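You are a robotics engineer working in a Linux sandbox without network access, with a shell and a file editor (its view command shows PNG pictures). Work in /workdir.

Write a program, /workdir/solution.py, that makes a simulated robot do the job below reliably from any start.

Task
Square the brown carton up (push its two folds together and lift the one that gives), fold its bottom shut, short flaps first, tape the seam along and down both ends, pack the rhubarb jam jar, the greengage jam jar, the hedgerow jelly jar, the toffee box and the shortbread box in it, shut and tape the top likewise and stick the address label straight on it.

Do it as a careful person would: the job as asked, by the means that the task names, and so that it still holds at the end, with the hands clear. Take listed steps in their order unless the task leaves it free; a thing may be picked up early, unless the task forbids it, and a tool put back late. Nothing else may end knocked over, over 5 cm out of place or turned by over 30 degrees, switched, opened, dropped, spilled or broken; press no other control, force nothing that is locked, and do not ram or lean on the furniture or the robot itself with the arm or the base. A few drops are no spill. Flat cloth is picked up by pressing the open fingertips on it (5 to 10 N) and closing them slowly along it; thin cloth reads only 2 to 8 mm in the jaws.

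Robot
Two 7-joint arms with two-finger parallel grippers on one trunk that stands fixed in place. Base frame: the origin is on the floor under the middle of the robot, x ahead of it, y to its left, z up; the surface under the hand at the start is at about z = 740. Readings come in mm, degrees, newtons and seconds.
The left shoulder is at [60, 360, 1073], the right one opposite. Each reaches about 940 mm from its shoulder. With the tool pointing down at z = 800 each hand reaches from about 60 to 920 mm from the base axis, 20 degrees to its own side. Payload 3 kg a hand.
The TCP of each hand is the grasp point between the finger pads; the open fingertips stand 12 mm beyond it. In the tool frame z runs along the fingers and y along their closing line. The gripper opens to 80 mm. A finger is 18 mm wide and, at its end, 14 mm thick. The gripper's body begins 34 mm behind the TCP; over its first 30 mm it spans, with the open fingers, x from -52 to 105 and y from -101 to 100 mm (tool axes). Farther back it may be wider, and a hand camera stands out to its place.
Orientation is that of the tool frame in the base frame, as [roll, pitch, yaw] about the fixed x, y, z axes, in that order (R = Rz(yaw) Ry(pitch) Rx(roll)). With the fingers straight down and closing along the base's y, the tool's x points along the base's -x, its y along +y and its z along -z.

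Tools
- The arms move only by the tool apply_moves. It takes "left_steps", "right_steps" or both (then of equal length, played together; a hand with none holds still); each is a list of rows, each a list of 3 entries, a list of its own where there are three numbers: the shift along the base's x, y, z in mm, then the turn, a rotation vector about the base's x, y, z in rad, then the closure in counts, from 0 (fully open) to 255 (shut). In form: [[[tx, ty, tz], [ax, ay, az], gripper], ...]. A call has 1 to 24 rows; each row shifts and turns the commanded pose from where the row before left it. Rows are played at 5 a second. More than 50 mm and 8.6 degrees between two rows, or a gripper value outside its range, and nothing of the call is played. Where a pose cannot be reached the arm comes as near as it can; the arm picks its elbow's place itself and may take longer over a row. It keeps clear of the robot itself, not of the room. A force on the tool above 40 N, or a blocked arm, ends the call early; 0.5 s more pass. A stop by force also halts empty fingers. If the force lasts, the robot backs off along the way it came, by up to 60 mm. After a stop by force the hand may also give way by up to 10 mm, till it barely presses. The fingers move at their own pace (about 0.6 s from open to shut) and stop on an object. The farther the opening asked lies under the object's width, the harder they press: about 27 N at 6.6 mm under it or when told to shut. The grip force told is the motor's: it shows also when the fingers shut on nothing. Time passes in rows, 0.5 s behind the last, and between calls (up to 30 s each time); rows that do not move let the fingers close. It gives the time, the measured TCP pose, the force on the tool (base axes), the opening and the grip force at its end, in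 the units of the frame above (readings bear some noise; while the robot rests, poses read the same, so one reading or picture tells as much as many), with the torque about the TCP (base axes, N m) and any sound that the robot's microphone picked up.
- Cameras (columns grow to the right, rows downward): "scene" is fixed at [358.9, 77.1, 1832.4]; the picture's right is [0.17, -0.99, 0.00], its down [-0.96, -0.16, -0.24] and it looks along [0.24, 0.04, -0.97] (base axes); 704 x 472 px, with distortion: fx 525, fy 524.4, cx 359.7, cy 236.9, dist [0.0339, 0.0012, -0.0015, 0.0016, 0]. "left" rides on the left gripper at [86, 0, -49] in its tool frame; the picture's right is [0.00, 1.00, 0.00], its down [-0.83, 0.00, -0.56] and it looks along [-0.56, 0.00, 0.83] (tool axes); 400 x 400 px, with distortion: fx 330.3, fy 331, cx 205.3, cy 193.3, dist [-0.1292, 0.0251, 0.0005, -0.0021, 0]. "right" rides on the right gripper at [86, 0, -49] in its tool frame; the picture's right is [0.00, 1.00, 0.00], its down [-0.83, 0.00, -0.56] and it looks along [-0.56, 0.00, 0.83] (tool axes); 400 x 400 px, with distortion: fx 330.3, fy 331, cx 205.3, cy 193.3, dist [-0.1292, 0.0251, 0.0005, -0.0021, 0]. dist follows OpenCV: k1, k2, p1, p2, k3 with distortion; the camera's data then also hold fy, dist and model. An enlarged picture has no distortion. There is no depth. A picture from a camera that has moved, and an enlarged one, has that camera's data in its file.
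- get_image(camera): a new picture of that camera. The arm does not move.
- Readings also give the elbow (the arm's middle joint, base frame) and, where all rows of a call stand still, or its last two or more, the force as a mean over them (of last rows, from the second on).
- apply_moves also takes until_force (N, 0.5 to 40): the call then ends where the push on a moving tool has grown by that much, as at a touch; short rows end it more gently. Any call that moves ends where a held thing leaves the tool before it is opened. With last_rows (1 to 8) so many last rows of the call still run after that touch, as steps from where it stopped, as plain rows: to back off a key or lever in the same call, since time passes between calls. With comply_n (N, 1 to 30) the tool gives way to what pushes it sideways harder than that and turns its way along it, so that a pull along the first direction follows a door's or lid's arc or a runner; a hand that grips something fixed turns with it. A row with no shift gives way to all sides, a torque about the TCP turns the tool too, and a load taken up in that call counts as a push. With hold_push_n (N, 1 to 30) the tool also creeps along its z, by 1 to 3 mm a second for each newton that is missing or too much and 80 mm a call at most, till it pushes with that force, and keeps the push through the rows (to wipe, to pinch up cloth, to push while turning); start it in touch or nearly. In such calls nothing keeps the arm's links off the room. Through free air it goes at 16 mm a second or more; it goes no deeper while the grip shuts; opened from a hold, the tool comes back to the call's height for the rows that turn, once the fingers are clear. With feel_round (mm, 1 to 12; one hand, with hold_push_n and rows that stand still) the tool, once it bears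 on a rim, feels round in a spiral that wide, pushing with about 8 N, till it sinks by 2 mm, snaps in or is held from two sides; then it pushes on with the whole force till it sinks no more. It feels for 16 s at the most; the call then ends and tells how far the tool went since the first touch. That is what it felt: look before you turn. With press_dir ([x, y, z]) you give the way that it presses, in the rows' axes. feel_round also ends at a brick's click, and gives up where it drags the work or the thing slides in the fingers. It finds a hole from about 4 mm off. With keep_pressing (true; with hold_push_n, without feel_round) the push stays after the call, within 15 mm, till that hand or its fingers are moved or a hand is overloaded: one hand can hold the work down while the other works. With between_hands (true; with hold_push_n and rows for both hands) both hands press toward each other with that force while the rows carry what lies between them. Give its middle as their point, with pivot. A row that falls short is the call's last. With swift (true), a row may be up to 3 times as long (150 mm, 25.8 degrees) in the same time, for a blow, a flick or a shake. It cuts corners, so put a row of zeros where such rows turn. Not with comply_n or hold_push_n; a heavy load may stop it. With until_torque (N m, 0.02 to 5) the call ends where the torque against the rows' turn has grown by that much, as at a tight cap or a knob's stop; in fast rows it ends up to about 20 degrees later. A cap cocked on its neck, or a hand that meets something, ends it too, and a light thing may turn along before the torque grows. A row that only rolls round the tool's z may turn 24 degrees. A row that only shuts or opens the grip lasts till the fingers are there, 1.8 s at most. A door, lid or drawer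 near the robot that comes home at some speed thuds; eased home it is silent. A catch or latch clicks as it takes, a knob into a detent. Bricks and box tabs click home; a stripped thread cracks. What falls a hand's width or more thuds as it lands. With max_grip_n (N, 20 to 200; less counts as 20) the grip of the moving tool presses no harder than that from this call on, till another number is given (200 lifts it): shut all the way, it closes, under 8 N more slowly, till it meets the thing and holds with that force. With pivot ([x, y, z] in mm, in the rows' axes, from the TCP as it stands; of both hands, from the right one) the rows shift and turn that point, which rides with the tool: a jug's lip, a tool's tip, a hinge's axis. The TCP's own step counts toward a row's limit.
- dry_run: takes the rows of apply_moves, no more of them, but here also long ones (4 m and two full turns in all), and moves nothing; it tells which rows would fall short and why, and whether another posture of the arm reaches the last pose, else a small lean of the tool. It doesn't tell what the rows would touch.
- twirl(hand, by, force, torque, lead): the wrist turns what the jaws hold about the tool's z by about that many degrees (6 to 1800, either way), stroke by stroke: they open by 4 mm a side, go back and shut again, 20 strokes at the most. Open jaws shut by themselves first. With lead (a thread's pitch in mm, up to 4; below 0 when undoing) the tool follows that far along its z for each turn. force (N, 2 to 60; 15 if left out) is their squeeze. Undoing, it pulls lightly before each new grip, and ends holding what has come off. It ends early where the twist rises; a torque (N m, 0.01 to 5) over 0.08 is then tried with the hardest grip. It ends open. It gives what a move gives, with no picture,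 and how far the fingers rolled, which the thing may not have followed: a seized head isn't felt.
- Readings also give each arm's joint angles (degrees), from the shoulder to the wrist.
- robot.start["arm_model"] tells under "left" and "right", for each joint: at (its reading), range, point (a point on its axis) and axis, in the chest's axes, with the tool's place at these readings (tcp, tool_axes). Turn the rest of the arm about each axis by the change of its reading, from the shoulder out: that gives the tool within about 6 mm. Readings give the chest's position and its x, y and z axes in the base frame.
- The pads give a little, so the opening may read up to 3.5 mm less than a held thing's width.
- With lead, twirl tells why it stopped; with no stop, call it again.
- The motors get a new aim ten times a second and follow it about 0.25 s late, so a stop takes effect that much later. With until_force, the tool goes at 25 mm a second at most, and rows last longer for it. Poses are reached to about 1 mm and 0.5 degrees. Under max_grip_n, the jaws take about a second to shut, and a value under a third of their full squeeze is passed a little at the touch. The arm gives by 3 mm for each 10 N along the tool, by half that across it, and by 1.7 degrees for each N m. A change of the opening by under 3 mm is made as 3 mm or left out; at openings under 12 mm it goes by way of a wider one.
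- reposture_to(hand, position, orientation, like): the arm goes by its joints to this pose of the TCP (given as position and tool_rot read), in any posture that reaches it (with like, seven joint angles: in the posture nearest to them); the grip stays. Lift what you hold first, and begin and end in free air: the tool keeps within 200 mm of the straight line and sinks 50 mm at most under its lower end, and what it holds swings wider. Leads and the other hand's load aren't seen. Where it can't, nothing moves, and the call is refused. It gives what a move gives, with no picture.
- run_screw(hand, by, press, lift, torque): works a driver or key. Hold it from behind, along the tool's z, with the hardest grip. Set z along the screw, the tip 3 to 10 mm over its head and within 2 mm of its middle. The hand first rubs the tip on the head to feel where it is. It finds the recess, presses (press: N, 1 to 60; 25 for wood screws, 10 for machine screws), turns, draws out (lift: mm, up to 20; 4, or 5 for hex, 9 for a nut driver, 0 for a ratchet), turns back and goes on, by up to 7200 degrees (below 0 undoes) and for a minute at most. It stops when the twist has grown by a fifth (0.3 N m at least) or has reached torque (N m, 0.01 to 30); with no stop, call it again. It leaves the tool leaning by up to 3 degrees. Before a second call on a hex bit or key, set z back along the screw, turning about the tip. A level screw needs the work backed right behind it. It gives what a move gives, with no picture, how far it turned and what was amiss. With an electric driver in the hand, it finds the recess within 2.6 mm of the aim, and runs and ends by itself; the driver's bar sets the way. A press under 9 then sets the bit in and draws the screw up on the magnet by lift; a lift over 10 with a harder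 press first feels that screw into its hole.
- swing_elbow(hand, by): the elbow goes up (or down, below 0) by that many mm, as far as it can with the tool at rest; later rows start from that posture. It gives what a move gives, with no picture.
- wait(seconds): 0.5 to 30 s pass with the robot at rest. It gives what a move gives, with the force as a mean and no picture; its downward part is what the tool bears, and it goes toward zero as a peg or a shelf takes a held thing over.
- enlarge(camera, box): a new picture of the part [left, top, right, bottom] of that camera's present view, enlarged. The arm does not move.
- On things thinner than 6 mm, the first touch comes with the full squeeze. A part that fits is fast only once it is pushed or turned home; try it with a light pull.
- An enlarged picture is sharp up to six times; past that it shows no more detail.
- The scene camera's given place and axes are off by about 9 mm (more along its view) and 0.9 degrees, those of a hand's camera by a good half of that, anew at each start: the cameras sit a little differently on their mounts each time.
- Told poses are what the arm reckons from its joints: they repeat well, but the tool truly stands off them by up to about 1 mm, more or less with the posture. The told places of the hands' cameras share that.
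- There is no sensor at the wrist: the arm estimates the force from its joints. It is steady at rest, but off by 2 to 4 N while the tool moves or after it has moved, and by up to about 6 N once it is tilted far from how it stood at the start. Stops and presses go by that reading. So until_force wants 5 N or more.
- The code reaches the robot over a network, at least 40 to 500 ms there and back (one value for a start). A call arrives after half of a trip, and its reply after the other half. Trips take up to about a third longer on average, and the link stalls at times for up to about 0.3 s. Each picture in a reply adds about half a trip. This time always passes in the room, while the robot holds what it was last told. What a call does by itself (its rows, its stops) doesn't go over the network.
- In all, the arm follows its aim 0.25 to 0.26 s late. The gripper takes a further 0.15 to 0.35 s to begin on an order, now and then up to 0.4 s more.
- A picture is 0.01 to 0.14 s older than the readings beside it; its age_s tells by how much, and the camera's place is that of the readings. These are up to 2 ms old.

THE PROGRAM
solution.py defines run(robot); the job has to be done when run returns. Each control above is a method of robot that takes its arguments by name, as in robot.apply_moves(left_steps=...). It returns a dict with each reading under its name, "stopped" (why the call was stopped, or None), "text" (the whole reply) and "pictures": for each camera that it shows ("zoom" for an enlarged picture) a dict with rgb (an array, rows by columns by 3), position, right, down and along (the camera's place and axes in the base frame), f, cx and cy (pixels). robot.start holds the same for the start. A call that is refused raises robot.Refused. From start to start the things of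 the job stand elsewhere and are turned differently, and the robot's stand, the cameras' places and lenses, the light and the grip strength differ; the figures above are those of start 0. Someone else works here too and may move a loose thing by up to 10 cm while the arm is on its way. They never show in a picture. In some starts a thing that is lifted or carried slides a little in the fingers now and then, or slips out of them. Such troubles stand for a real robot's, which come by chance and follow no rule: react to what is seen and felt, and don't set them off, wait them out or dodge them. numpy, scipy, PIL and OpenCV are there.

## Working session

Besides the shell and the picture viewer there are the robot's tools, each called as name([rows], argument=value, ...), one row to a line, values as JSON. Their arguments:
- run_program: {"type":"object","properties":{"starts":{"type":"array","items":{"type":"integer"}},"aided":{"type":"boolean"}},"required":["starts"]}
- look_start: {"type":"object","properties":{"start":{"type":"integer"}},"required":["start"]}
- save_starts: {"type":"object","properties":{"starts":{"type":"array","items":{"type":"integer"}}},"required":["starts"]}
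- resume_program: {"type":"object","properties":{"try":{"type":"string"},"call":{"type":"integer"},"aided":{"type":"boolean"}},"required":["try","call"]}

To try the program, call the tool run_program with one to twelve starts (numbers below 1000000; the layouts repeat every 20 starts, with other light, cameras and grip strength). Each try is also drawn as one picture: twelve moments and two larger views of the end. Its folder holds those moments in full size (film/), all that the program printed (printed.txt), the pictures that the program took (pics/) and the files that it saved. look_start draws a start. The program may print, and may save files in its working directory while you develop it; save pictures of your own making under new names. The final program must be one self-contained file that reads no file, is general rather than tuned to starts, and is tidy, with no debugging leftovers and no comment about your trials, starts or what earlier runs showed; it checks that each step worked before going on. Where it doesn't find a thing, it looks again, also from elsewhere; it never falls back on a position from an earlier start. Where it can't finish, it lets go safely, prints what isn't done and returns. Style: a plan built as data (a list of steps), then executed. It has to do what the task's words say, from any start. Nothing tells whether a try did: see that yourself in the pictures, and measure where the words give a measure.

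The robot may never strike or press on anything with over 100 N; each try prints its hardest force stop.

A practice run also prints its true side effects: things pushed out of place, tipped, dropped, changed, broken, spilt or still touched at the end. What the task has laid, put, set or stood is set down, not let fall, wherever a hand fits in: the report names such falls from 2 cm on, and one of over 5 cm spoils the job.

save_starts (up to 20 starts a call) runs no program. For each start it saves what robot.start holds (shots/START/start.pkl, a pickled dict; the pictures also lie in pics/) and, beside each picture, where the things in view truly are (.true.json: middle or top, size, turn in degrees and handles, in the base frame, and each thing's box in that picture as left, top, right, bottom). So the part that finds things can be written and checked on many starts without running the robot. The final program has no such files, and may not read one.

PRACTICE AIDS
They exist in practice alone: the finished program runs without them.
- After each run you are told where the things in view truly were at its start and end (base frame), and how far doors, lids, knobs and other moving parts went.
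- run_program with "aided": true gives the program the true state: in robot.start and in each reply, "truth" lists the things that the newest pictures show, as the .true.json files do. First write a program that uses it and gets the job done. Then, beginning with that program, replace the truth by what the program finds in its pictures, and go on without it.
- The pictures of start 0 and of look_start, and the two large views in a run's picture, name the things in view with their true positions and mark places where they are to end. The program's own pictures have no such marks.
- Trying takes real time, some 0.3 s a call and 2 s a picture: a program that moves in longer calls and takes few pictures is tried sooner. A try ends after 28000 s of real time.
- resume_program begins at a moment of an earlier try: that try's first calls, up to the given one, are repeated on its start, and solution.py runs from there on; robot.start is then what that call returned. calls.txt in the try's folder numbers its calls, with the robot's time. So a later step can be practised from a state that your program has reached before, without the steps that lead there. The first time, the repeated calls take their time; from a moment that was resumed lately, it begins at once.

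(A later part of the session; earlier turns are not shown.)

```bash
cd /workdir && cat src/60_carton.py
```

```text
# ------------------------------------------------------------------ shaping and turning the carton

CREASE_TIME = 30                            # how long a fold is held so that it takes a set
FOLD_FORCE = 32                             # how hard the flat carton's folds are pushed together
ARM_STIFFNESS = 2.4                         # sideways, in N per mm


def slide_carton(job, attempt):
    """Drag the flat carton under the fingertips of both hands to where both folds can be reached."""
    arms = job.arms

    def pad(side, press):
        return Pose(np.array([0, 125 * side, 23.2 - 1.2 * side - press]), down(-90 * side), OPEN)

    for _ in range(4):
        locate_carton(job, flat_carton())
        job.carton[2] = wrap(job.carton[2], 180)
        if near(job.carton, job.squaring_spot, 10, 3):
            return
        arms.travel(200, job.carton, **{hand: pad(SIDE[hand], -25) for hand in HANDS})
        arms.both(job.carton, pad, [4.5], step=7, rest=2)
        off_the_gun = job.carton + [0, np.clip(job.squaring_spot[1] - job.carton[1], 0, 25), 0]
        places = [off_the_gun + (job.squaring_spot - off_the_gun) * k for k in span(0, 1, 0.25)]
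        arms.move((0, 0, 0), *([at(place, pad(SIDE[hand], 4.5)) for place in places] for hand in HANDS),
                  step=10, sweep=2)
        job.carton = job.squaring_spot.copy()
    raise Trouble("the flat carton does not slide to its spot")


def fence(y, z, lean=0):
    """The left fingertips, spread along the fold, with their inner edge at y, z."""
    R = frame([0, -sin(lean), -cos(lean)], x=Y)
    return Pose([0, y, z] - R @ [-9, 0, 12], R, 55)


def hook(y, z, lean=11):
    """The right hand's outer fingertip at y, z; the inner one rides on top of the carton."""
    R = turn(X, lean) @ down()
    return Pose([0, y, z] - R @ [0, -40, 12], R, OPEN)


def on_folds(side, angle, squeeze):
    """The left hand at the lower left fold, or the right one at the upper right fold, as the walls rise."""
    squeeze -= CARD * sin(angle)
    lean = np.interp(angle, [25, 80], [0, 35])
    if side > 0:
        return fence(115 - squeeze, 1 + 18 * sin(lean), lean)
    return hook(-115 - 160 * cos(angle) + squeeze, 160 * sin(angle) - 1.9)


def break_open(job, wall):
    """Push the flat carton's two folds together and lift the right one as it gives; returns the walls' angle."""
    arms, angles = job.arms, (2, 3, 4, 6, 8, 10, 13, 16, 20, 25, 30, 36)

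    def pinch():
        return (arms.force("left")[1] - arms.force("right")[1]) / 2

    def lifting(side, angle):
        return on_folds(side, angle, depth * np.interp(angle, [10, 16, 30], [1, 0.55, 0.22]))

    arms.travel(200, wall, left=fence(127, 100), right=hook(-287, 100))
    arms.move(wall, [fence(123, 30), fence(123, 3.5)], [hook(-284, 30), hook(-284, 6.2)], step=10, until_force=15)
    arms.move(wall, [fence(123, 1), fence(106, 1)], [hook(-284, 3.7), hook(-266, 3.7)], step=5, rest=3)
    require(pinch() > 10, "the fingers have missed the folds")
    depth = 9 + (FOLD_FORCE - pinch()) / ARM_STIFFNESS
    for _ in range(6):
        arms.both(wall, lifting, (2, 2, *angles), step=10, rest=3)
        if pinch() < 13:
            return angles[-1]
        arms.both(wall, lifting, angles[::-1], step=10)
    raise Trouble("neither fold gives")


def raise_walls(job, wall, angle):
    """With both hands at the folds, bring the short walls up to square and leave the right hand pressing on top."""
    arms = job.arms
    arms.both(wall, lambda side, angle: on_folds(side, angle, 3), np.linspace(angle, 86, 8), step=10)
    clear = moved(on_folds(1, 86, 3), 10 * Z)
    arms.drive("left", [clear], wall, step=5)
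    job.carton = np.array([wall[0], job.squaring_spot[1], wall[2]])
    arms.move(job.carton, [clear], [on_folds(-1, 86, 3)], step=8)
    arms.drive("right", [hook(-OUTER_L - 160 * cos(89), 146)], job.carton, step=4)
    arms.drive("left", [fence(135, 30, 35), fence(175, 140, 35), fence(260, 260)], job.carton)


def overbend(job):
    """Drag the upper wall well past square, let the folds set there and bring it back."""
    def on_top(angle, gap):
        return hook(5 - OUTER_L - 160 * cos(angle), 7 + 160 * sin(angle) + gap, 0)

    arms = job.arms
    arms.drive("right", [on_top(angle, np.interp(angle, [100, 125], [-5, -2])) for angle in span(93, 129, 6)],
               job.carton, step=8, sweep=2)
    arms.wait(CREASE_TIME)
    arms.drive("right", [on_top(angle, -1) for angle in span(129, 80, 7)] + [on_top(80, 15)], job.carton, step=8)


def wall_angle(job):
    """Find the lying carton and tell how far its short walls stand up."""
    return locate_carton(job, *map(lying_tube, (82, 58, 34, 5)))[0]


def square_up(job, attempt):
    """Open the flat or half collapsed carton and set its folds square."""
    arms, angle = job.arms, 0
    if attempt:
        arms.move(**{hand: [moved(arms.aim[hand], 25 * SIDE[hand] * Y)] for hand in HANDS}, step=6)
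        angle = wall_angle(job)
    if angle < 18:
        if attempt:
            job.carton = beside(job.carton, -80)
            slide_carton(job, 0)
        wall = beside(job.carton, 80)
        angle = break_open(job, wall)
    else:
        wall = job.carton
        arms.travel(260, wall, **{hand: moved(on_folds(SIDE[hand], angle, -15), 60 * Z) for hand in HANDS})
        arms.both(wall, lambda side, squeeze: on_folds(side, angle, squeeze), [-15], step=8)
    raise_walls(job, wall, angle)
    overbend(job)
    angle = wall_angle(job)
    require(angle > 76, "the carton does not stay square")
    job.carton = beside(job.carton, -0.7 * HALF_W * cos(angle))


def turn_over(job, sweep, outside, squeeze, opening, offset, leans, reach):
    """Squeeze the carton between the fingertips of both hands, turn it about y and set it down.

    outside is half its size between the hands, offset the height of the touch over the turning
    axis, and reach its extent from that axis: ahead, below and above.
    """
    arms = job.arms

    def press(side, state):
        angle, half, lift = state
        rolled, lean = turn(Y, angle), np.interp(angle, [0, sweep], leans)
        height = reach[0] * abs(sin(angle)) + max(reach[1] * cos(angle), -reach[2] * cos(angle))
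        closing = side * rolled @ X
        R = turn(closing, -lean) @ frame(-side * Y, y=closing)
        touch = Z * (height + lift) + rolled @ [0, side * (half + 9 * abs(sin(lean))), offset]
        return Pose(touch - 12 * R[:, 2], R, opening)

    ready = {hand: Pose(np.array([0, SIDE[hand] * (outside + 80), 320.0]), down(-90 * SIDE[hand]), opening)
             for hand in HANDS}
    arms.travel(320, job.carton, **ready)
    wide, tight = outside + 16, outside - squeeze
    arms.both(job.carton, press, [(0, wide + 10, 130), (0, wide, 20)])
    arms.both(job.carton, press, [(0, wide, 0), (0, tight, 0)], step=5, rest=3)
    arms.both(job.carton, press, [(0, tight, 15)], step=5, rest=1)
    arms.both(job.carton, press, [(angle, tight, 15) for angle in span(15, sweep, 15)])
    arms.both(job.carton, press, [(sweep, tight, 0)], step=5, rest=2)
    arms.both(job.carton, press, [(sweep, outside + 4, 0), (sweep, outside + 6, 20)], step=8)
    arms.both(job.carton, press, [(sweep, wide, 60), (sweep, wide + 25, 170)])
    arms.move(job.carton, *([opened(ready[hand], OPEN)] for hand in HANDS))


def expect_flaps(job, hinge, angles, complaint, tolerance=20, hands=HANDS):
    """Find the standing carton and check that its flaps stand at about these angles."""
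    shape = standing_carton(hinge, angles)

    def match(flap, change):
        solids = shape.solids(*(angles + change * np.eye(4)[flap]))
        return card_coverage(job.views, [world(job.carton, solid) for solid in solids]) - 6 * abs(change)

    def proper():
        changes = [max(span(-120, 120, 5), key=lambda change: match(flap, change)) for flap in range(4)]
        return np.abs(np.minimum(np.add(angles, changes), 90) - angles).max() <= tolerance

    locate_carton(job, shape, hands=hands, proper=proper, complaint=complaint)


def stand_bottom_up(job, attempt):
    """Stand the open tube on its far end, so that the bottom flaps point up."""
    if attempt:
        locate_carton(job, lying_tube(85))
    turn_over(job, 90, OUTER_L, 4.5, 50, 35, (-10, 0), (TUBE, OUTER_W, OUTER_W))
    job.carton[2] += 90
    expect_flaps(job, BOTTOM_UP, (0, 0, 0, 0), "the carton does not stand open on its end")


def on_flap(out, half, hinge, angle, reach, face=1):
    """A point on a flap's outer (1) or inner (-1) face, and the normal of that face."""
    normal = face * (out * cos(angle) + Z * sin(angle))
    return out * half + Z * hinge + reach * (Z * cos(angle) - out * sin(angle)) + normal * CARD / 2, normal


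def flap_pose(out, half, hinge, angle, reach, lean, face=1, shift=0):
    """Both fingertips on a flap, spread along its hinge, the hand leaning outward."""
    point, normal = on_flap(out, half, hinge, angle, reach, face)
    along = np.cross(Z, out)
    R = turn(along, lean) @ frame(-Z, x=out)
    return Pose(point + along * shift + normal * 9 * abs(normal @ R[:, 0]) - 12 * R[:, 2], R, OPEN)


def fold_short_bottom_flaps(job, attempt):
    """Both hands bend the short flaps far in at once, so that the light carton stays put."""
    arms = job.arms

    def pushing(side, angle):
        R = turn(Y, 10 * side) @ down(-90)
        point = on_flap(side * X, HALF_L, BOTTOM_UP - SHORT_DROP, angle, 48)[0] - 30 * Y
        return Pose(point - R @ [0, -54 * side, 12], R, OPEN)

    arms.travel(330, job.carton, **{hand: moved(pushing(SIDE[hand], -15), 70 * Z) for hand in HANDS})
    arms.both(job.carton, pushing, [-15, *span(0, 130, 13)], step=10)
    arms.wait(CREASE_TIME)
    arms.both(job.carton, pushing, [110, 90, 70, 50], step=10)
    expect_flaps(job, BOTTOM_UP, (85, 85, 0, 0), "the short bottom flaps do not stay folded")


def swing_carton(job, attempt):
    """Take the carton by one long flap and slide it round till the seam runs away from the robot."""
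    arms = job.arms
    pinch = Pose(np.array([0, -HALF_W, BOTTOM_UP + 66]), down(-180), 40)
    arms.travel(360, left=at(job.carton, moved(pinch, 60 * Z)), right=aside("right"))
    arms.drive("left", [pinch], job.carton, until_force=10)
    require(arms.grip("left", SHUT) < 8, "the flap is not between the fingers")
    places = [job.carton + (job.taping_spot - job.carton) * k for k in span(0, 1, 1 / 8)]
    arms.drive("left", [at(place, opened(pinch, SHUT)) for place in places], step=15, sweep=4)
    arms.grip("left", 40)
    job.carton = job.taping_spot.copy()
    expect_flaps(job, BOTTOM_UP, (85, 85, 0, 0), "the flaps have sprung open")
    require(near(job.carton, job.taping_spot, 12, 5), "the carton is not on its spot")


def astride(height, x=-85, opening=50):
    """The left fingertips on both long flaps, one on either side of the seam, the camera toward the nearer end."""
    return Pose(np.array([x, 0, height + 12.0]), down(0 if x < 0 else -180), opening)


def hold_shut(job, hinge, step):
    """Press the left hand astride the seam, or press again where it already stands."""
    arms = job.arms
    job.anchor = job.anchor or at(job.carton, astride(hinge - 5.5))
    arms.drive("left", [job.anchor], step=step, rest=2)
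    require(arms.force("left")[2] > 5 and arms.measured("left").p[2] < hinge + 22, "the long flaps do not lie shut")


def fold_long_bottom_flaps(job, attempt):
    """Crease both long flaps down over the short ones and keep them shut with the left hand."""
    arms = job.arms

    def pushing(side, angle):
        return flap_pose(side * Y, HALF_W, BOTTOM_UP, angle, 58, 27)

    arms.travel(340, job.carton, **{hand: moved(pushing(SIDE[hand], -20), 70 * Z) for hand in HANDS})
    arms.both(job.carton, pushing, [-20, *span(0, 88, 15)], step=10)
    arms.wait(CREASE_TIME)
    arms.both(job.carton, pushing, [70, 50, 30], step=10)
    arms.move(job.carton, [moved(pushing(1, 30), [0, 30, 70])], [moved(pushing(-1, 30), [0, -60, 70])])
    arms.travel(BOTTOM_UP + 110, job.carton, left=astride(BOTTOM_UP + 65),
                right=Pose(np.array([0, -300, 330.0]), down(70), OPEN))
    hold_shut(job, BOTTOM_UP, 6)


def turn_upright(job, attempt):
    turn_over(job, 180, OUTER_W, 6.5, OPEN, -28, (-12, 12), (OUTER_L, TUBE, 53))
    expect_flaps(job, UPRIGHT, (0, 0, 0, 0), "the carton does not stand upright and open")


def spread_flaps(job, attempt):
    """Bend all four top flaps outward, two opposite ones at a time, to make room for the hand."""
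    arms = job.arms

    def long(side, angle):
        return flap_pose(side * Y, HALF_W, UPRIGHT, angle, 60, np.interp(-angle, [90, 141], [8, 15]), face=-1)

    def short(side, angle):
        return flap_pose(side * X, HALF_L, UPRIGHT - SHORT_DROP, angle, 60, 3 if side > 0 else 8, face=-1)

    arms.travel(260, job.carton, **{hand: moved(long(SIDE[hand], 12), 60 * Z) for hand in HANDS})
    arms.both(job.carton, long, [12, *span(0, -141, 14)], step=12)
    arms.wait(CREASE_TIME)
    arms.both(job.carton, long, [-120, -100, -80, -60], step=12)
    arms.travel(280, job.carton, left=Pose(np.array([135, 140, 280.0]), down(-135), OPEN),
                right=Pose(np.array([-115, -140, 280.0]), down(45), OPEN))
    arms.move(job.carton, *([moved(short(SIDE[hand], 15), 110 * Z), moved(short(SIDE[hand], 15), 30 * Z)]
                            for hand in HANDS))
    arms.both(job.carton, short, [*span(15, -60, 15), -40, -20, 0], step=12)
    arms.travel(280, job.carton, left=Pose(np.array([70, 200, 300.0]), down(-100), OPEN),
                right=Pose(np.array([-90, -200, 300.0]), down(45), OPEN))
    expect_flaps(job, UPRIGHT, SPREAD_FLAPS, "the top flaps do not stay spread", 15)
    arms.reposture("right", aside("right"))
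    job.packing = True


def fold_short_top_flaps(job, attempt):
    """The left hand hooks each short flap in; the weight of the goods keeps the carton in place."""
    arms = job.arms
    expect_flaps(job, UPRIGHT, SPREAD_FLAPS, "the top flaps are not as they were left", 25)
    for out in (X, -X):
        def hooking(angle):
            point = on_flap(out, HALF_L, UPRIGHT - SHORT_DROP, angle, np.interp(angle, [0, 60, 108], [68, 58, 42]))[0]
            return Pose(point - out * np.interp(angle, [85, 95], [40, 54]) + 12 * Z, down(-90), OPEN)

        arms.travel(240, job.carton, left=moved(hooking(-44), 50 * Z),
                    right=Pose(np.array([-60, -330, 300.0]), down(80), OPEN))
        arms.drive("left", [hooking(angle) for angle in (-44, *span(-30, 90, 15), 100, 110)], job.carton, step=12)
        arms.wait(CREASE_TIME)
        arms.drive("left", [hooking(angle) for angle in (90, 70, 50)], job.carton, step=20)
    expect_flaps(job, UPRIGHT, (65, 65, -84, -84), "the short top flaps do not stay folded")


def fold_long_top_flaps(job, attempt):
    """Fold the right flap over the held short ones, then the left flap, and keep both shut with the left hand."""
    arms, carton = job.arms, job.carton

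    def lifting(side, angle):
        lean = np.interp(angle, [-80, -20], [45, 30] if side > 0 else [40, 50])
        return flap_pose(side * Y, HALF_W, UPRIGHT, angle, np.interp(angle, [-60, 0], [68, 58]), lean, shift=-40 * side)

    def under(side):
        start = lifting(side, -99)
        return [moved(start, [0, 28 * side, 110]), moved(start, [0, 28 * side, 0]), start]

    def closing(angle):
        point = on_flap(Y, HALF_W, UPRIGHT, angle, np.interp(angle, [45, 90], [55, 42]))[0]
        return Pose(point + [-85, -40, 12], down(), OPEN)

    hold = Pose(np.array([0, 45, UPRIGHT + 7.5]), down(-90), OPEN)
    arms.travel(240, carton, left=moved(hold, 50 * Z), right=under(-1)[0])
    arms.move(carton, [hold], under(-1)[1:2], step=10, rest=2)
    arms.drive("right", [lifting(-1, angle) for angle in (-99, *span(-90, 60, 15))], carton, step=12)
    arms.move(carton, [moved(hold, [0, 20, 64]), *under(1)], [lifting(-1, angle) for angle in (60, 75, 94)], step=20)
    arms.drive("left", [lifting(1, angle) for angle in span(-90, 90, 15)], carton, step=12)
    arms.drive("left", [*(lifting(1, angle) for angle in (60, 30, 0)), moved(lifting(1, 0), [0, 60, 40]),
                        moved(closing(0), [0, 100, 45]), moved(closing(0), 45 * Z), closing(0)], carton, step=20)
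    arms.drive("left", [closing(angle) for angle in span(0, 90, 15)], carton, step=10, rest=2)
    arms.grip("left", 50)
    hold_shut(job, UPRIGHT, 3)
    arms.drive("right", [moved(lifting(-1, 90), [0, -30, 80]), Pose(np.array([-30, -300, 310.0]), down(90), OPEN)],
               carton)
```

```bash
cd /workdir && cat src/80_plan.py; ls runs | tail -30
```

```text
# ------------------------------------------------------------------ the plan

def clear_hands(job, attempt=0):
    """Lift both hands away from the work."""
    job.arms.travel(330, **{hand: aside(hand) for hand in HANDS})


# tries: how often a step may fail; back: how many steps before it the work is then taken up again.
Step = namedtuple("Step", "name action tries arguments back", defaults=(3, (), 0))
PLAN = [Step("survey the table", survey),
        Step("calibrate the cameras", calibrate),
        Step("find the things", find_things),
        Step("tell the goods apart", name_goods),
        Step("clear the work spot", make_room, 10),
        Step("slide the carton to the work spot", slide_carton),
        Step("square the carton up", square_up, 6),
        Step("stand it bottom up", stand_bottom_up),
        Step("fold the short bottom flaps", fold_short_bottom_flaps),
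        Step("swing the seam into line", swing_carton),
        Step("fold the long bottom flaps", fold_long_bottom_flaps),
        Step("tape the bottom", tape_seam, 8, [BOTTOM_UP]),
        Step("put the tape gun back", put_gun_back, 6, [BOTTOM_UP]),
        Step("check the bottom tape", check_tape, 3, [BOTTOM_UP], 2),
        Step("turn the carton upright", turn_upright),
        Step("spread the top flaps", spread_flaps),
        *(step for good in GOODS for step in (Step(f"pack the {good.name}", pack, 8, [good]),
                                              Step(f"check the {good.name}", check_packed, 3, [good]))),
        Step("fold the short top flaps", fold_short_top_flaps),
        Step("fold the long top flaps", fold_long_top_flaps),
        Step("tape the top", tape_seam, 8, [UPRIGHT]),
        Step("put the tape gun back", put_gun_back, 6, [UPRIGHT]),
        Step("check the top tape", check_tape, 3, [UPRIGHT], 2),
        Step("peel the label off", peel_label),
        Step("lay the label on", lay_label),
        Step("press the label down", press_label),
        Step("check the label", check_label, 2),
        Step("clear the hands", clear_hands)]


def draw_in(job):
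    """Bring a hand whose arm is stretched nearer to its shoulder, so that it can move freely again."""
    for hand in HANDS:
        if job.arms.reading[hand + "_joint angles"][3] < 45:
            pose = job.arms.aim[hand]
            job.arms.drive(hand, [moved(pose, 80 * unit(shoulder(hand) - pose.p))], step=15)


def free_hand(job, trouble):
    """After trouble, put a held thing down where it belongs, or note where it has fallen."""
    arms, (hand, pose, place) = job.arms, job.held
    if isinstance(trouble, Slipped) or arms.measured(hand).opening < 10:
        place[:2] += (arms.aim[hand].p - pose.p)[:2]
        job.held = None
    elif hand == "right":
        withdraw_gun(job)
    arms.drive(hand, [raised(arms.aim[hand], 330)], step=30)
    try:
        arms.reposture(hand, raised(pose, 330))
    except Trouble:
        arms.drive(hand, [opened(raised(pose, 330), SHUT)], step=30, sweep=6)
    if job.held and hand == "right":
        lay_gun(job)
    elif job.held:
        arms.drive(hand, [opened(moved(pose, 40 * Z), SHUT)], step=30)
        arms.set_down(hand, moved(pose, Z))
        job.held = None
    arms.grip(hand, pose.opening)
    arms.drive(hand, [raised(arms.aim[hand], 200)], step=20)


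def perform(job, step, attempt):
    """Try a step once; returns whether it worked."""
    try:
        step.action(job, attempt, *step.arguments)
        return True
    except (Trouble, ValueError, cv2.error) as trouble:
        print(f"{step.name}: {trouble}")
        for _ in range(3):
            with contextlib.suppress(Trouble):
                draw_in(job)
                if job.held:
                    free_hand(job, trouble)
        return False


def give_up(job, steps):
    """Set down what is still held, lift the hands away and tell which steps are left."""
    if job.held:
        hand, here = job.held.hand, job.arms.aim[job.held.hand]
        with contextlib.suppress(Trouble):
            job.arms.set_down(hand, moved(here, (job.held.pose.p - here.p) * Z))
            job.arms.grip(hand, job.held.pose.opening)
    for hand in HANDS:
        with contextlib.suppress(Trouble):
            job.arms.travel(330, **{hand: aside(hand)})
    print("Not done: " + "; ".join(step.name for step in steps))


def run(robot):
    job, index, failures = Job(robot), 0, [0] * len(PLAN)
    while index < len(PLAN):
        step = PLAN[index]
        if perform(job, step, failures[index]):
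            index += 1
            continue
        failures[index] += 1
        if failures[index] == step.tries or job.held:
            return give_up(job, PLAN[index:])
        index -= step.back
    print("The carton is packed, taped and labelled.")
092_start106
092_start84
093_start108
093_start109
093_start110
093_start111
093_start112
093_start113
093_start114
093_start115
094_start106
094_start113
094_start114
094_start115
095_start114
096_start114
097_start114
098_start114
099_start116
099_start117
099_start118
099_start119
099_start120
099_start121
099_start122
099_start123
099_start124
099_start125
099_start126
099_start127
```

```bash
cd /workdir && cat runs/099_start122/printed.txt | cut -c1-260; echo; ls runs/099_start122; wc -l runs/099_start122/calls.txt; tail -75 runs/099_start122/calls.txt | cut -c1-230
```

```text
clear the work spot: the toffee box is not between the fingers
tape the bottom: the gun has turned in the fingers
tape the bottom: stopped in row 7 (right hand): the held thing left the tool
tape the bottom: stopped in row 10 (right hand): the held thing left the tool
tape the bottom: stopped in row 17 (right hand): the held thing left the tool
tape the bottom: stopped in row 8 (right hand): the held thing left the tool
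tape the bottom: the tape gun is not to be found
tape the bottom: the tape gun is not to be found
tape the bottom: the tape gun is not to be found
Not done: tape the bottom; put the tape gun back; check the bottom tape; turn the carton upright; spread the top flaps; pack the rhubarb jam jar; check the rhubarb jam jar; pack the greengage jam jar; check the greengage jam jar; pack the hedgerow jelly jar; c

calls.txt
film
film.png
pics
printed.txt
solution.py
376 runs/099_start122/calls.txt
302 712.1 s apply_moves
303 713.5 s apply_moves
304 718.1 s apply_moves
305 720.0 s apply_moves
306 722.4 s reposture_to
307 724.1 s apply_moves
308 725.2 s apply_moves
309 727.1 s apply_moves
310 728.1 s apply_moves
311 730.1 s reposture_to
312 731.1 s apply_moves
313 731.4 s get_image
314 734.5 s reposture_to
315 735.5 s apply_moves
316 735.8 s get_image
317 741.2 s apply_moves
318 741.5 s get_image
319 743.8 s apply_moves
320 744.0 s get_image
321 750.0 s apply_moves
322 753.3 s apply_moves
323 756.6 s apply_moves
324 759.0 s apply_moves
325 762.6 s apply_moves
326 763.0 s get_image
327 765.2 s apply_moves
328 765.5 s get_image
329 771.2 s apply_moves
330 774.4 s apply_moves
331 776.3 s apply_moves
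332 781.7 s apply_moves
333 787.1 s apply_moves
334 789.8 s apply_moves
335 791.0 s apply_moves
336 792.7 s reposture_to
337 794.5 s apply_moves
338 795.5 s apply_moves
339 797.4 s apply_moves
340 798.5 s apply_moves
341 800.5 s reposture_to
342 801.5 s apply_moves
343 801.8 s get_image
344 804.3 s reposture_to
345 805.3 s apply_moves
346 805.7 s get_image
347 810.8 s apply_moves
348 811.2 s get_image
349 813.4 s apply_moves
350 813.8 s get_image
351 817.3 s apply_moves
352 818.4 s apply_moves
353 820.7 s reposture_to
354 821.8 s apply_moves
355 822.1 s get_image
356 824.4 s reposture_to
357 825.5 s apply_moves
358 825.8 s get_image
359 831.0 s apply_moves
360 831.4 s get_image
361 833.5 s apply_moves
362 833.9 s get_image
363 837.4 s apply_moves
364 838.5 s apply_moves
365 841.7 s reposture_to
366 842.8 s apply_moves
367 843.1 s get_image
368 845.4 s reposture_to
369 846.5 s apply_moves
370 846.9 s get_image
371 852.2 s apply_moves
372 852.5 s get_image
373 854.7 s apply_moves
374 855.0 s get_image
375 861.3 s apply_moves
376 864.1 s apply_moves
```

```bash
cd /workdir && for s in 119 121 123 125 126 127; do echo == $s; cat runs/099_start$s/printed.txt | cut -c1-220; grep -n -i "stop" runs/099_start$s/calls.txt | cut -c1-220 | head -20; done; cat src/9_dev.py; cat tools/build.py
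```

```text
== 119
square the carton up: stopped in row 10 (left hand): the force on the tool passed its limit at 40 N (the readings are from after the stop)
square the carton up: the carton is not as it should be
The carton is packed, taped and labelled.
== 121
slide the carton to the work spot: the carton is not as it should be
square the carton up: stopped in row 6 (left hand): the force on the tool changed by as much as was asked
square the carton up: stopped in row 6 (left hand): the force on the tool changed by as much as was asked
square the carton up: stopped in row 6 (left hand): the force on the tool changed by as much as was asked
square the carton up: stopped in row 6 (left hand): the force on the tool changed by as much as was asked
square the carton up: stopped in row 6 (left hand): the force on the tool changed by as much as was asked
lay the label on: the label clings to a finger
The carton is packed, taped and labelled.
== 123
square the carton up: stopped in row 9 (left hand): the force on the tool passed its limit at 40 N (the readings are from after the stop)
The carton is packed, taped and labelled.
== 125
clear the work spot: the rhubarb jam jar is not between the fingers
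square the carton up: stopped in row 13 (right hand): the force on the tool passed its limit at 40 N (the readings are from after the stop)
square the carton up: stopped in row 13 (right hand): the force on the tool passed its limit at 40 N (the readings are from after the stop)
tape the top: the blade does not cut the tape
The carton is packed, taped and labelled.
== 126
square the carton up: stopped in row 20 (left hand): the force on the tool passed its limit at 40 N (the readings are from after the stop)
The carton is packed, taped and labelled.
== 127
square the carton up: stopped in row 13 (right hand): the force on the tool passed its limit at 40 N (the readings are from after the stop)
square the carton up: stopped in row 13 (right hand): the force on the tool passed its limit at 40 N (the readings are from after the stop)
The carton is packed, taped and labelled.
import pickle, os, sys, traceback, copy, time
np.set_printoptions(precision=1, suppress=True, linewidth=200)
OPT = dict(a.split('=') for a in DEV_ARGS if '=' in a)
LOG = open('log.txt', 'w', buffering=1)
def log(*a): LOG.write(" ".join(map(str, a)) + "\n")
def f0(v): return ','.join(f'{x:.0f}' for x in v)
class Spy:
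    def __init__(s, robot, n):
        s._r = robot; s.n = n; s.start = robot.start; s.Refused = robot.Refused; s.T = {}; s.seen = {}; s.note(robot.start); s.step = ''
    def note(s, r):
        s.now = {t['name'].replace('brown carton ', ''): t for t in r.get('truth') or []}
        for k, t in s.now.items():
            if 'centre' in t and 'now' not in t and k != 'brown carton' and k in s.T and min(r.get(h + '_grasp_force', 0) * -1 for h in HANDS) > -8 and np.linalg.norm(np.subtract(t['centre'], s.T[k]['centre'])) > 6: log('   moved', k, f0(s.T[k]['centre']), '->', f0(t['centre']), 't%.0f' % t['tilt'], 'seen', s.seen[k])
        s.T.update(s.now)
        for k in s.now: s.seen[k] = s.n
    def state(s):
        ab = {'back': 'B', 'front': 'F', 'left': 'L', 'right': 'R', 'bottom': 'b', 'top': 't', 'flap': '', 'wall': 'w'}
        c = s.now.get('brown carton')
        return (f"({f0(c['centre'])} y{c['yaw']:.1f} t{c['tilt']:.0f}) " if c else '') + ' '.join(f"{''.join(ab.get(w, w) for w in n.split())}{v['now']:.0f}" for n, v in sorted(s.now.items()) if 'now' in v and abs(v['now']) > 2)
    def __getattr__(s, name):
        def call(**kw):
            s.n += 1
            try: r = getattr(s._r, name)(**kw)
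            except s._r.Refused as e:
                log(s.n, name, 'REFUSED', e); raise
            s.note(r)
            if 'left_position' in r and name != 'get_image':
                fr = [f for f in traceback.extract_stack()[:-1] if f.name not in ('call', 'play', 'move', 'drive', 'both', 'grip', 'travel', 'reposture', 'wait', 'roll')][-1]
                o = f'{s.n} {fr.name}:{fr.lineno} {name[:4]}'
                for h in HANDS:
                    if h + '_steps' in kw or kw.get('hand') == h:
                        o += f" |{h[0]} {f0(r[h + '_position'] - TABLE)} F{f0(r[h + '_ft_force'])} w{r[h + '_grip_width']:.0f}{('g%.0f' % r[h + '_grasp_force']) if r[h + '_grasp_force'] > 8 else ''} q{f0(r[h + '_joint angles'])}"
                        if r[h + '_grasp_force'] > 8:
                            R = Rotation.from_euler('xyz', r[h + '_tool_rot'], True).as_matrix()
                            for k, t in ((k, t) for k, t in s.now.items() if 'centre' in t):
                                d = (np.array(t['centre']) - r[h + '_position']) @ R
                                if 'now' not in t and k != 'brown carton' and np.linalg.norm(d) < 62: o += f" <{k[:4]} {f0(d)} t{t['tilt']:.0f}>"
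                log(o, s.state(), [l for l in r['text'].splitlines() if not l.startswith(('left_', 'right_', 'chest', 'truth', 'clock', 'pictures', 'stopped', 'left joints', 'right joints'))] or '', r['stopped'] or '')
            return r
        return call
_look = Arms.look
def look(self, hand):
    v = _look(self, hand); spy = self.robot; os.makedirs('views', exist_ok=True)
    pickle.dump((hand, self.reading['pictures'][hand], tuple(self.measured(hand)), self.gains[hand], dict(self.mount_error), dict(spy.T), dict(spy.seen), spy.step), open(f'views/{spy.n:03d}.pkl', 'wb'))
    return v
Arms.look = look
_fit = fit
def fit(views, shape, guess, *a, **k):
    v, q = _fit(views, shape, guess, *a, **k); log('   fit', shape.colour, np.array(guess), '->', v, (q * 100).round().astype(int)); return v, q
_droop = droop
def droop(v):
    a = _droop(v); log('   droop %.1f' % a); return a
_loc = locate_carton
def locate_carton(job, *shapes, hands=HANDS, proper=None, complaint='the carton is not as it should be'):
    extras = shapes[0].extras
    def spy():
        if not proper: return True
        def prof(f, e, a):
            if e == 'return' and f.f_code.co_name == 'proper': log('   flaps', extras, np.array(f.f_locals['changes']))
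        sys.setprofile(prof)
        try: return proper()
        finally: sys.setprofile(None)
    return _loc(job, *shapes, hands=hands, proper=spy, complaint=complaint)
_tc = tape_contrast
def tape_contrast(*a):
    c = _tc(*a); log('   tape', a[2:], (c * 100).round().astype(int)); return c
_perform, _Job, _run = perform, Job, run
def perform(job, step, attempt):
    spy = job.arms.robot; i = [s.name + str(s.arguments) for s in ALL].index(step.name + str(step.arguments))
    if i >= int(OPT.get('until', 99)): raise StopIteration
    state = {k: v for k, v in job.__dict__.items() if k not in ('arms', 'views')}
    state['anchor'] = job.anchor and tuple(job.anchor); state['held'] = job.held and (job.held[0], tuple(job.held[1]), job.held[2])
    if not os.path.exists(f'state{i}.pkl'): pickle.dump((spy.n, state, dict(aim={h: tuple(p) for h, p in job.arms.aim.items()}, gains=job.arms.gains, mount_error=job.arms.mount_error)), open(f'state{i}.pkl', 'wb'))
    spy.step = i; log(f'== {i} {step.name} @{spy.n} t={job.arms.reading["clock"]:.0f}', 'AGAIN' if attempt else '')
    ok = _perform(job, step, attempt)
    log('   est', job.carton, 'goods', {k[:4]: (v[:2] - spy.T[k]['centre'][:2]).round().tolist() for k, v in job.goods.items() if k in spy.T})
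    return ok
ALL = list(PLAN)
def Job(robot):
    first, n = 0, 0
    if 'from' in OPT:
        src, first = OPT['from'].split(':'); first = int(first)
        n, state, armstate = pickle.load(open(f'/workdir/runs/{src}/state{first}.pkl', 'rb')); first = int(OPT.get('at', first))
    job = _Job(Spy(robot, n))
    if 'from' in OPT:
        job.__dict__.update(state); job.packing = first > 15; aim = armstate.pop('aim'); job.arms.__dict__.update(armstate); job.arms.aim = {h: Pose(*p) for h, p in aim.items()}
        job.anchor = job.anchor and Pose(*job.anchor); job.held = job.held and Held(job.held[0], Pose(*job.held[1]), job.held[2])
    PLAN[:] = [s._replace(tries=min(s.tries, int(OPT.get('tries', 99)))) if s.tries <= 3 else s for s in ALL[first:]]
    PLAN[:] = [s._replace(tries=int(OPT['tape'])) if 'tape' in OPT and s.action is tape_seam else s for s in PLAN]
    return job
_print = print
def print(s): log('!!', s); _print(s[:110])
def run(robot):
    try: _run(robot)
    except StopIteration: _print('stopped')
    except Exception: _print(traceback.format_exc()[-600:])
import sys,glob
parts=sorted(glob.glob('/workdir/src/[1-8]*.py'))
s=''.join(open(p).read() for p in parts)
open('/workdir/dev/sol.py','w').write(s)
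if len(sys.argv)>1:
    exp=[a[4:] for a in sys.argv if a.startswith('exp=')]
    if exp: s=''.join(open(p).read() for p in parts[:-1])+open(exp[0]).read()+'\n'+open(parts[-1]).read()
    if sys.argv[1]=='final': open('/workdir/solution.py','w').write(s)
    else: open('/workdir/solution.py','w').write(s+'\n\nDEV_ARGS='+repr(sys.argv[1:])+'\n'+open('/workdir/src/9_dev.py').read())
```

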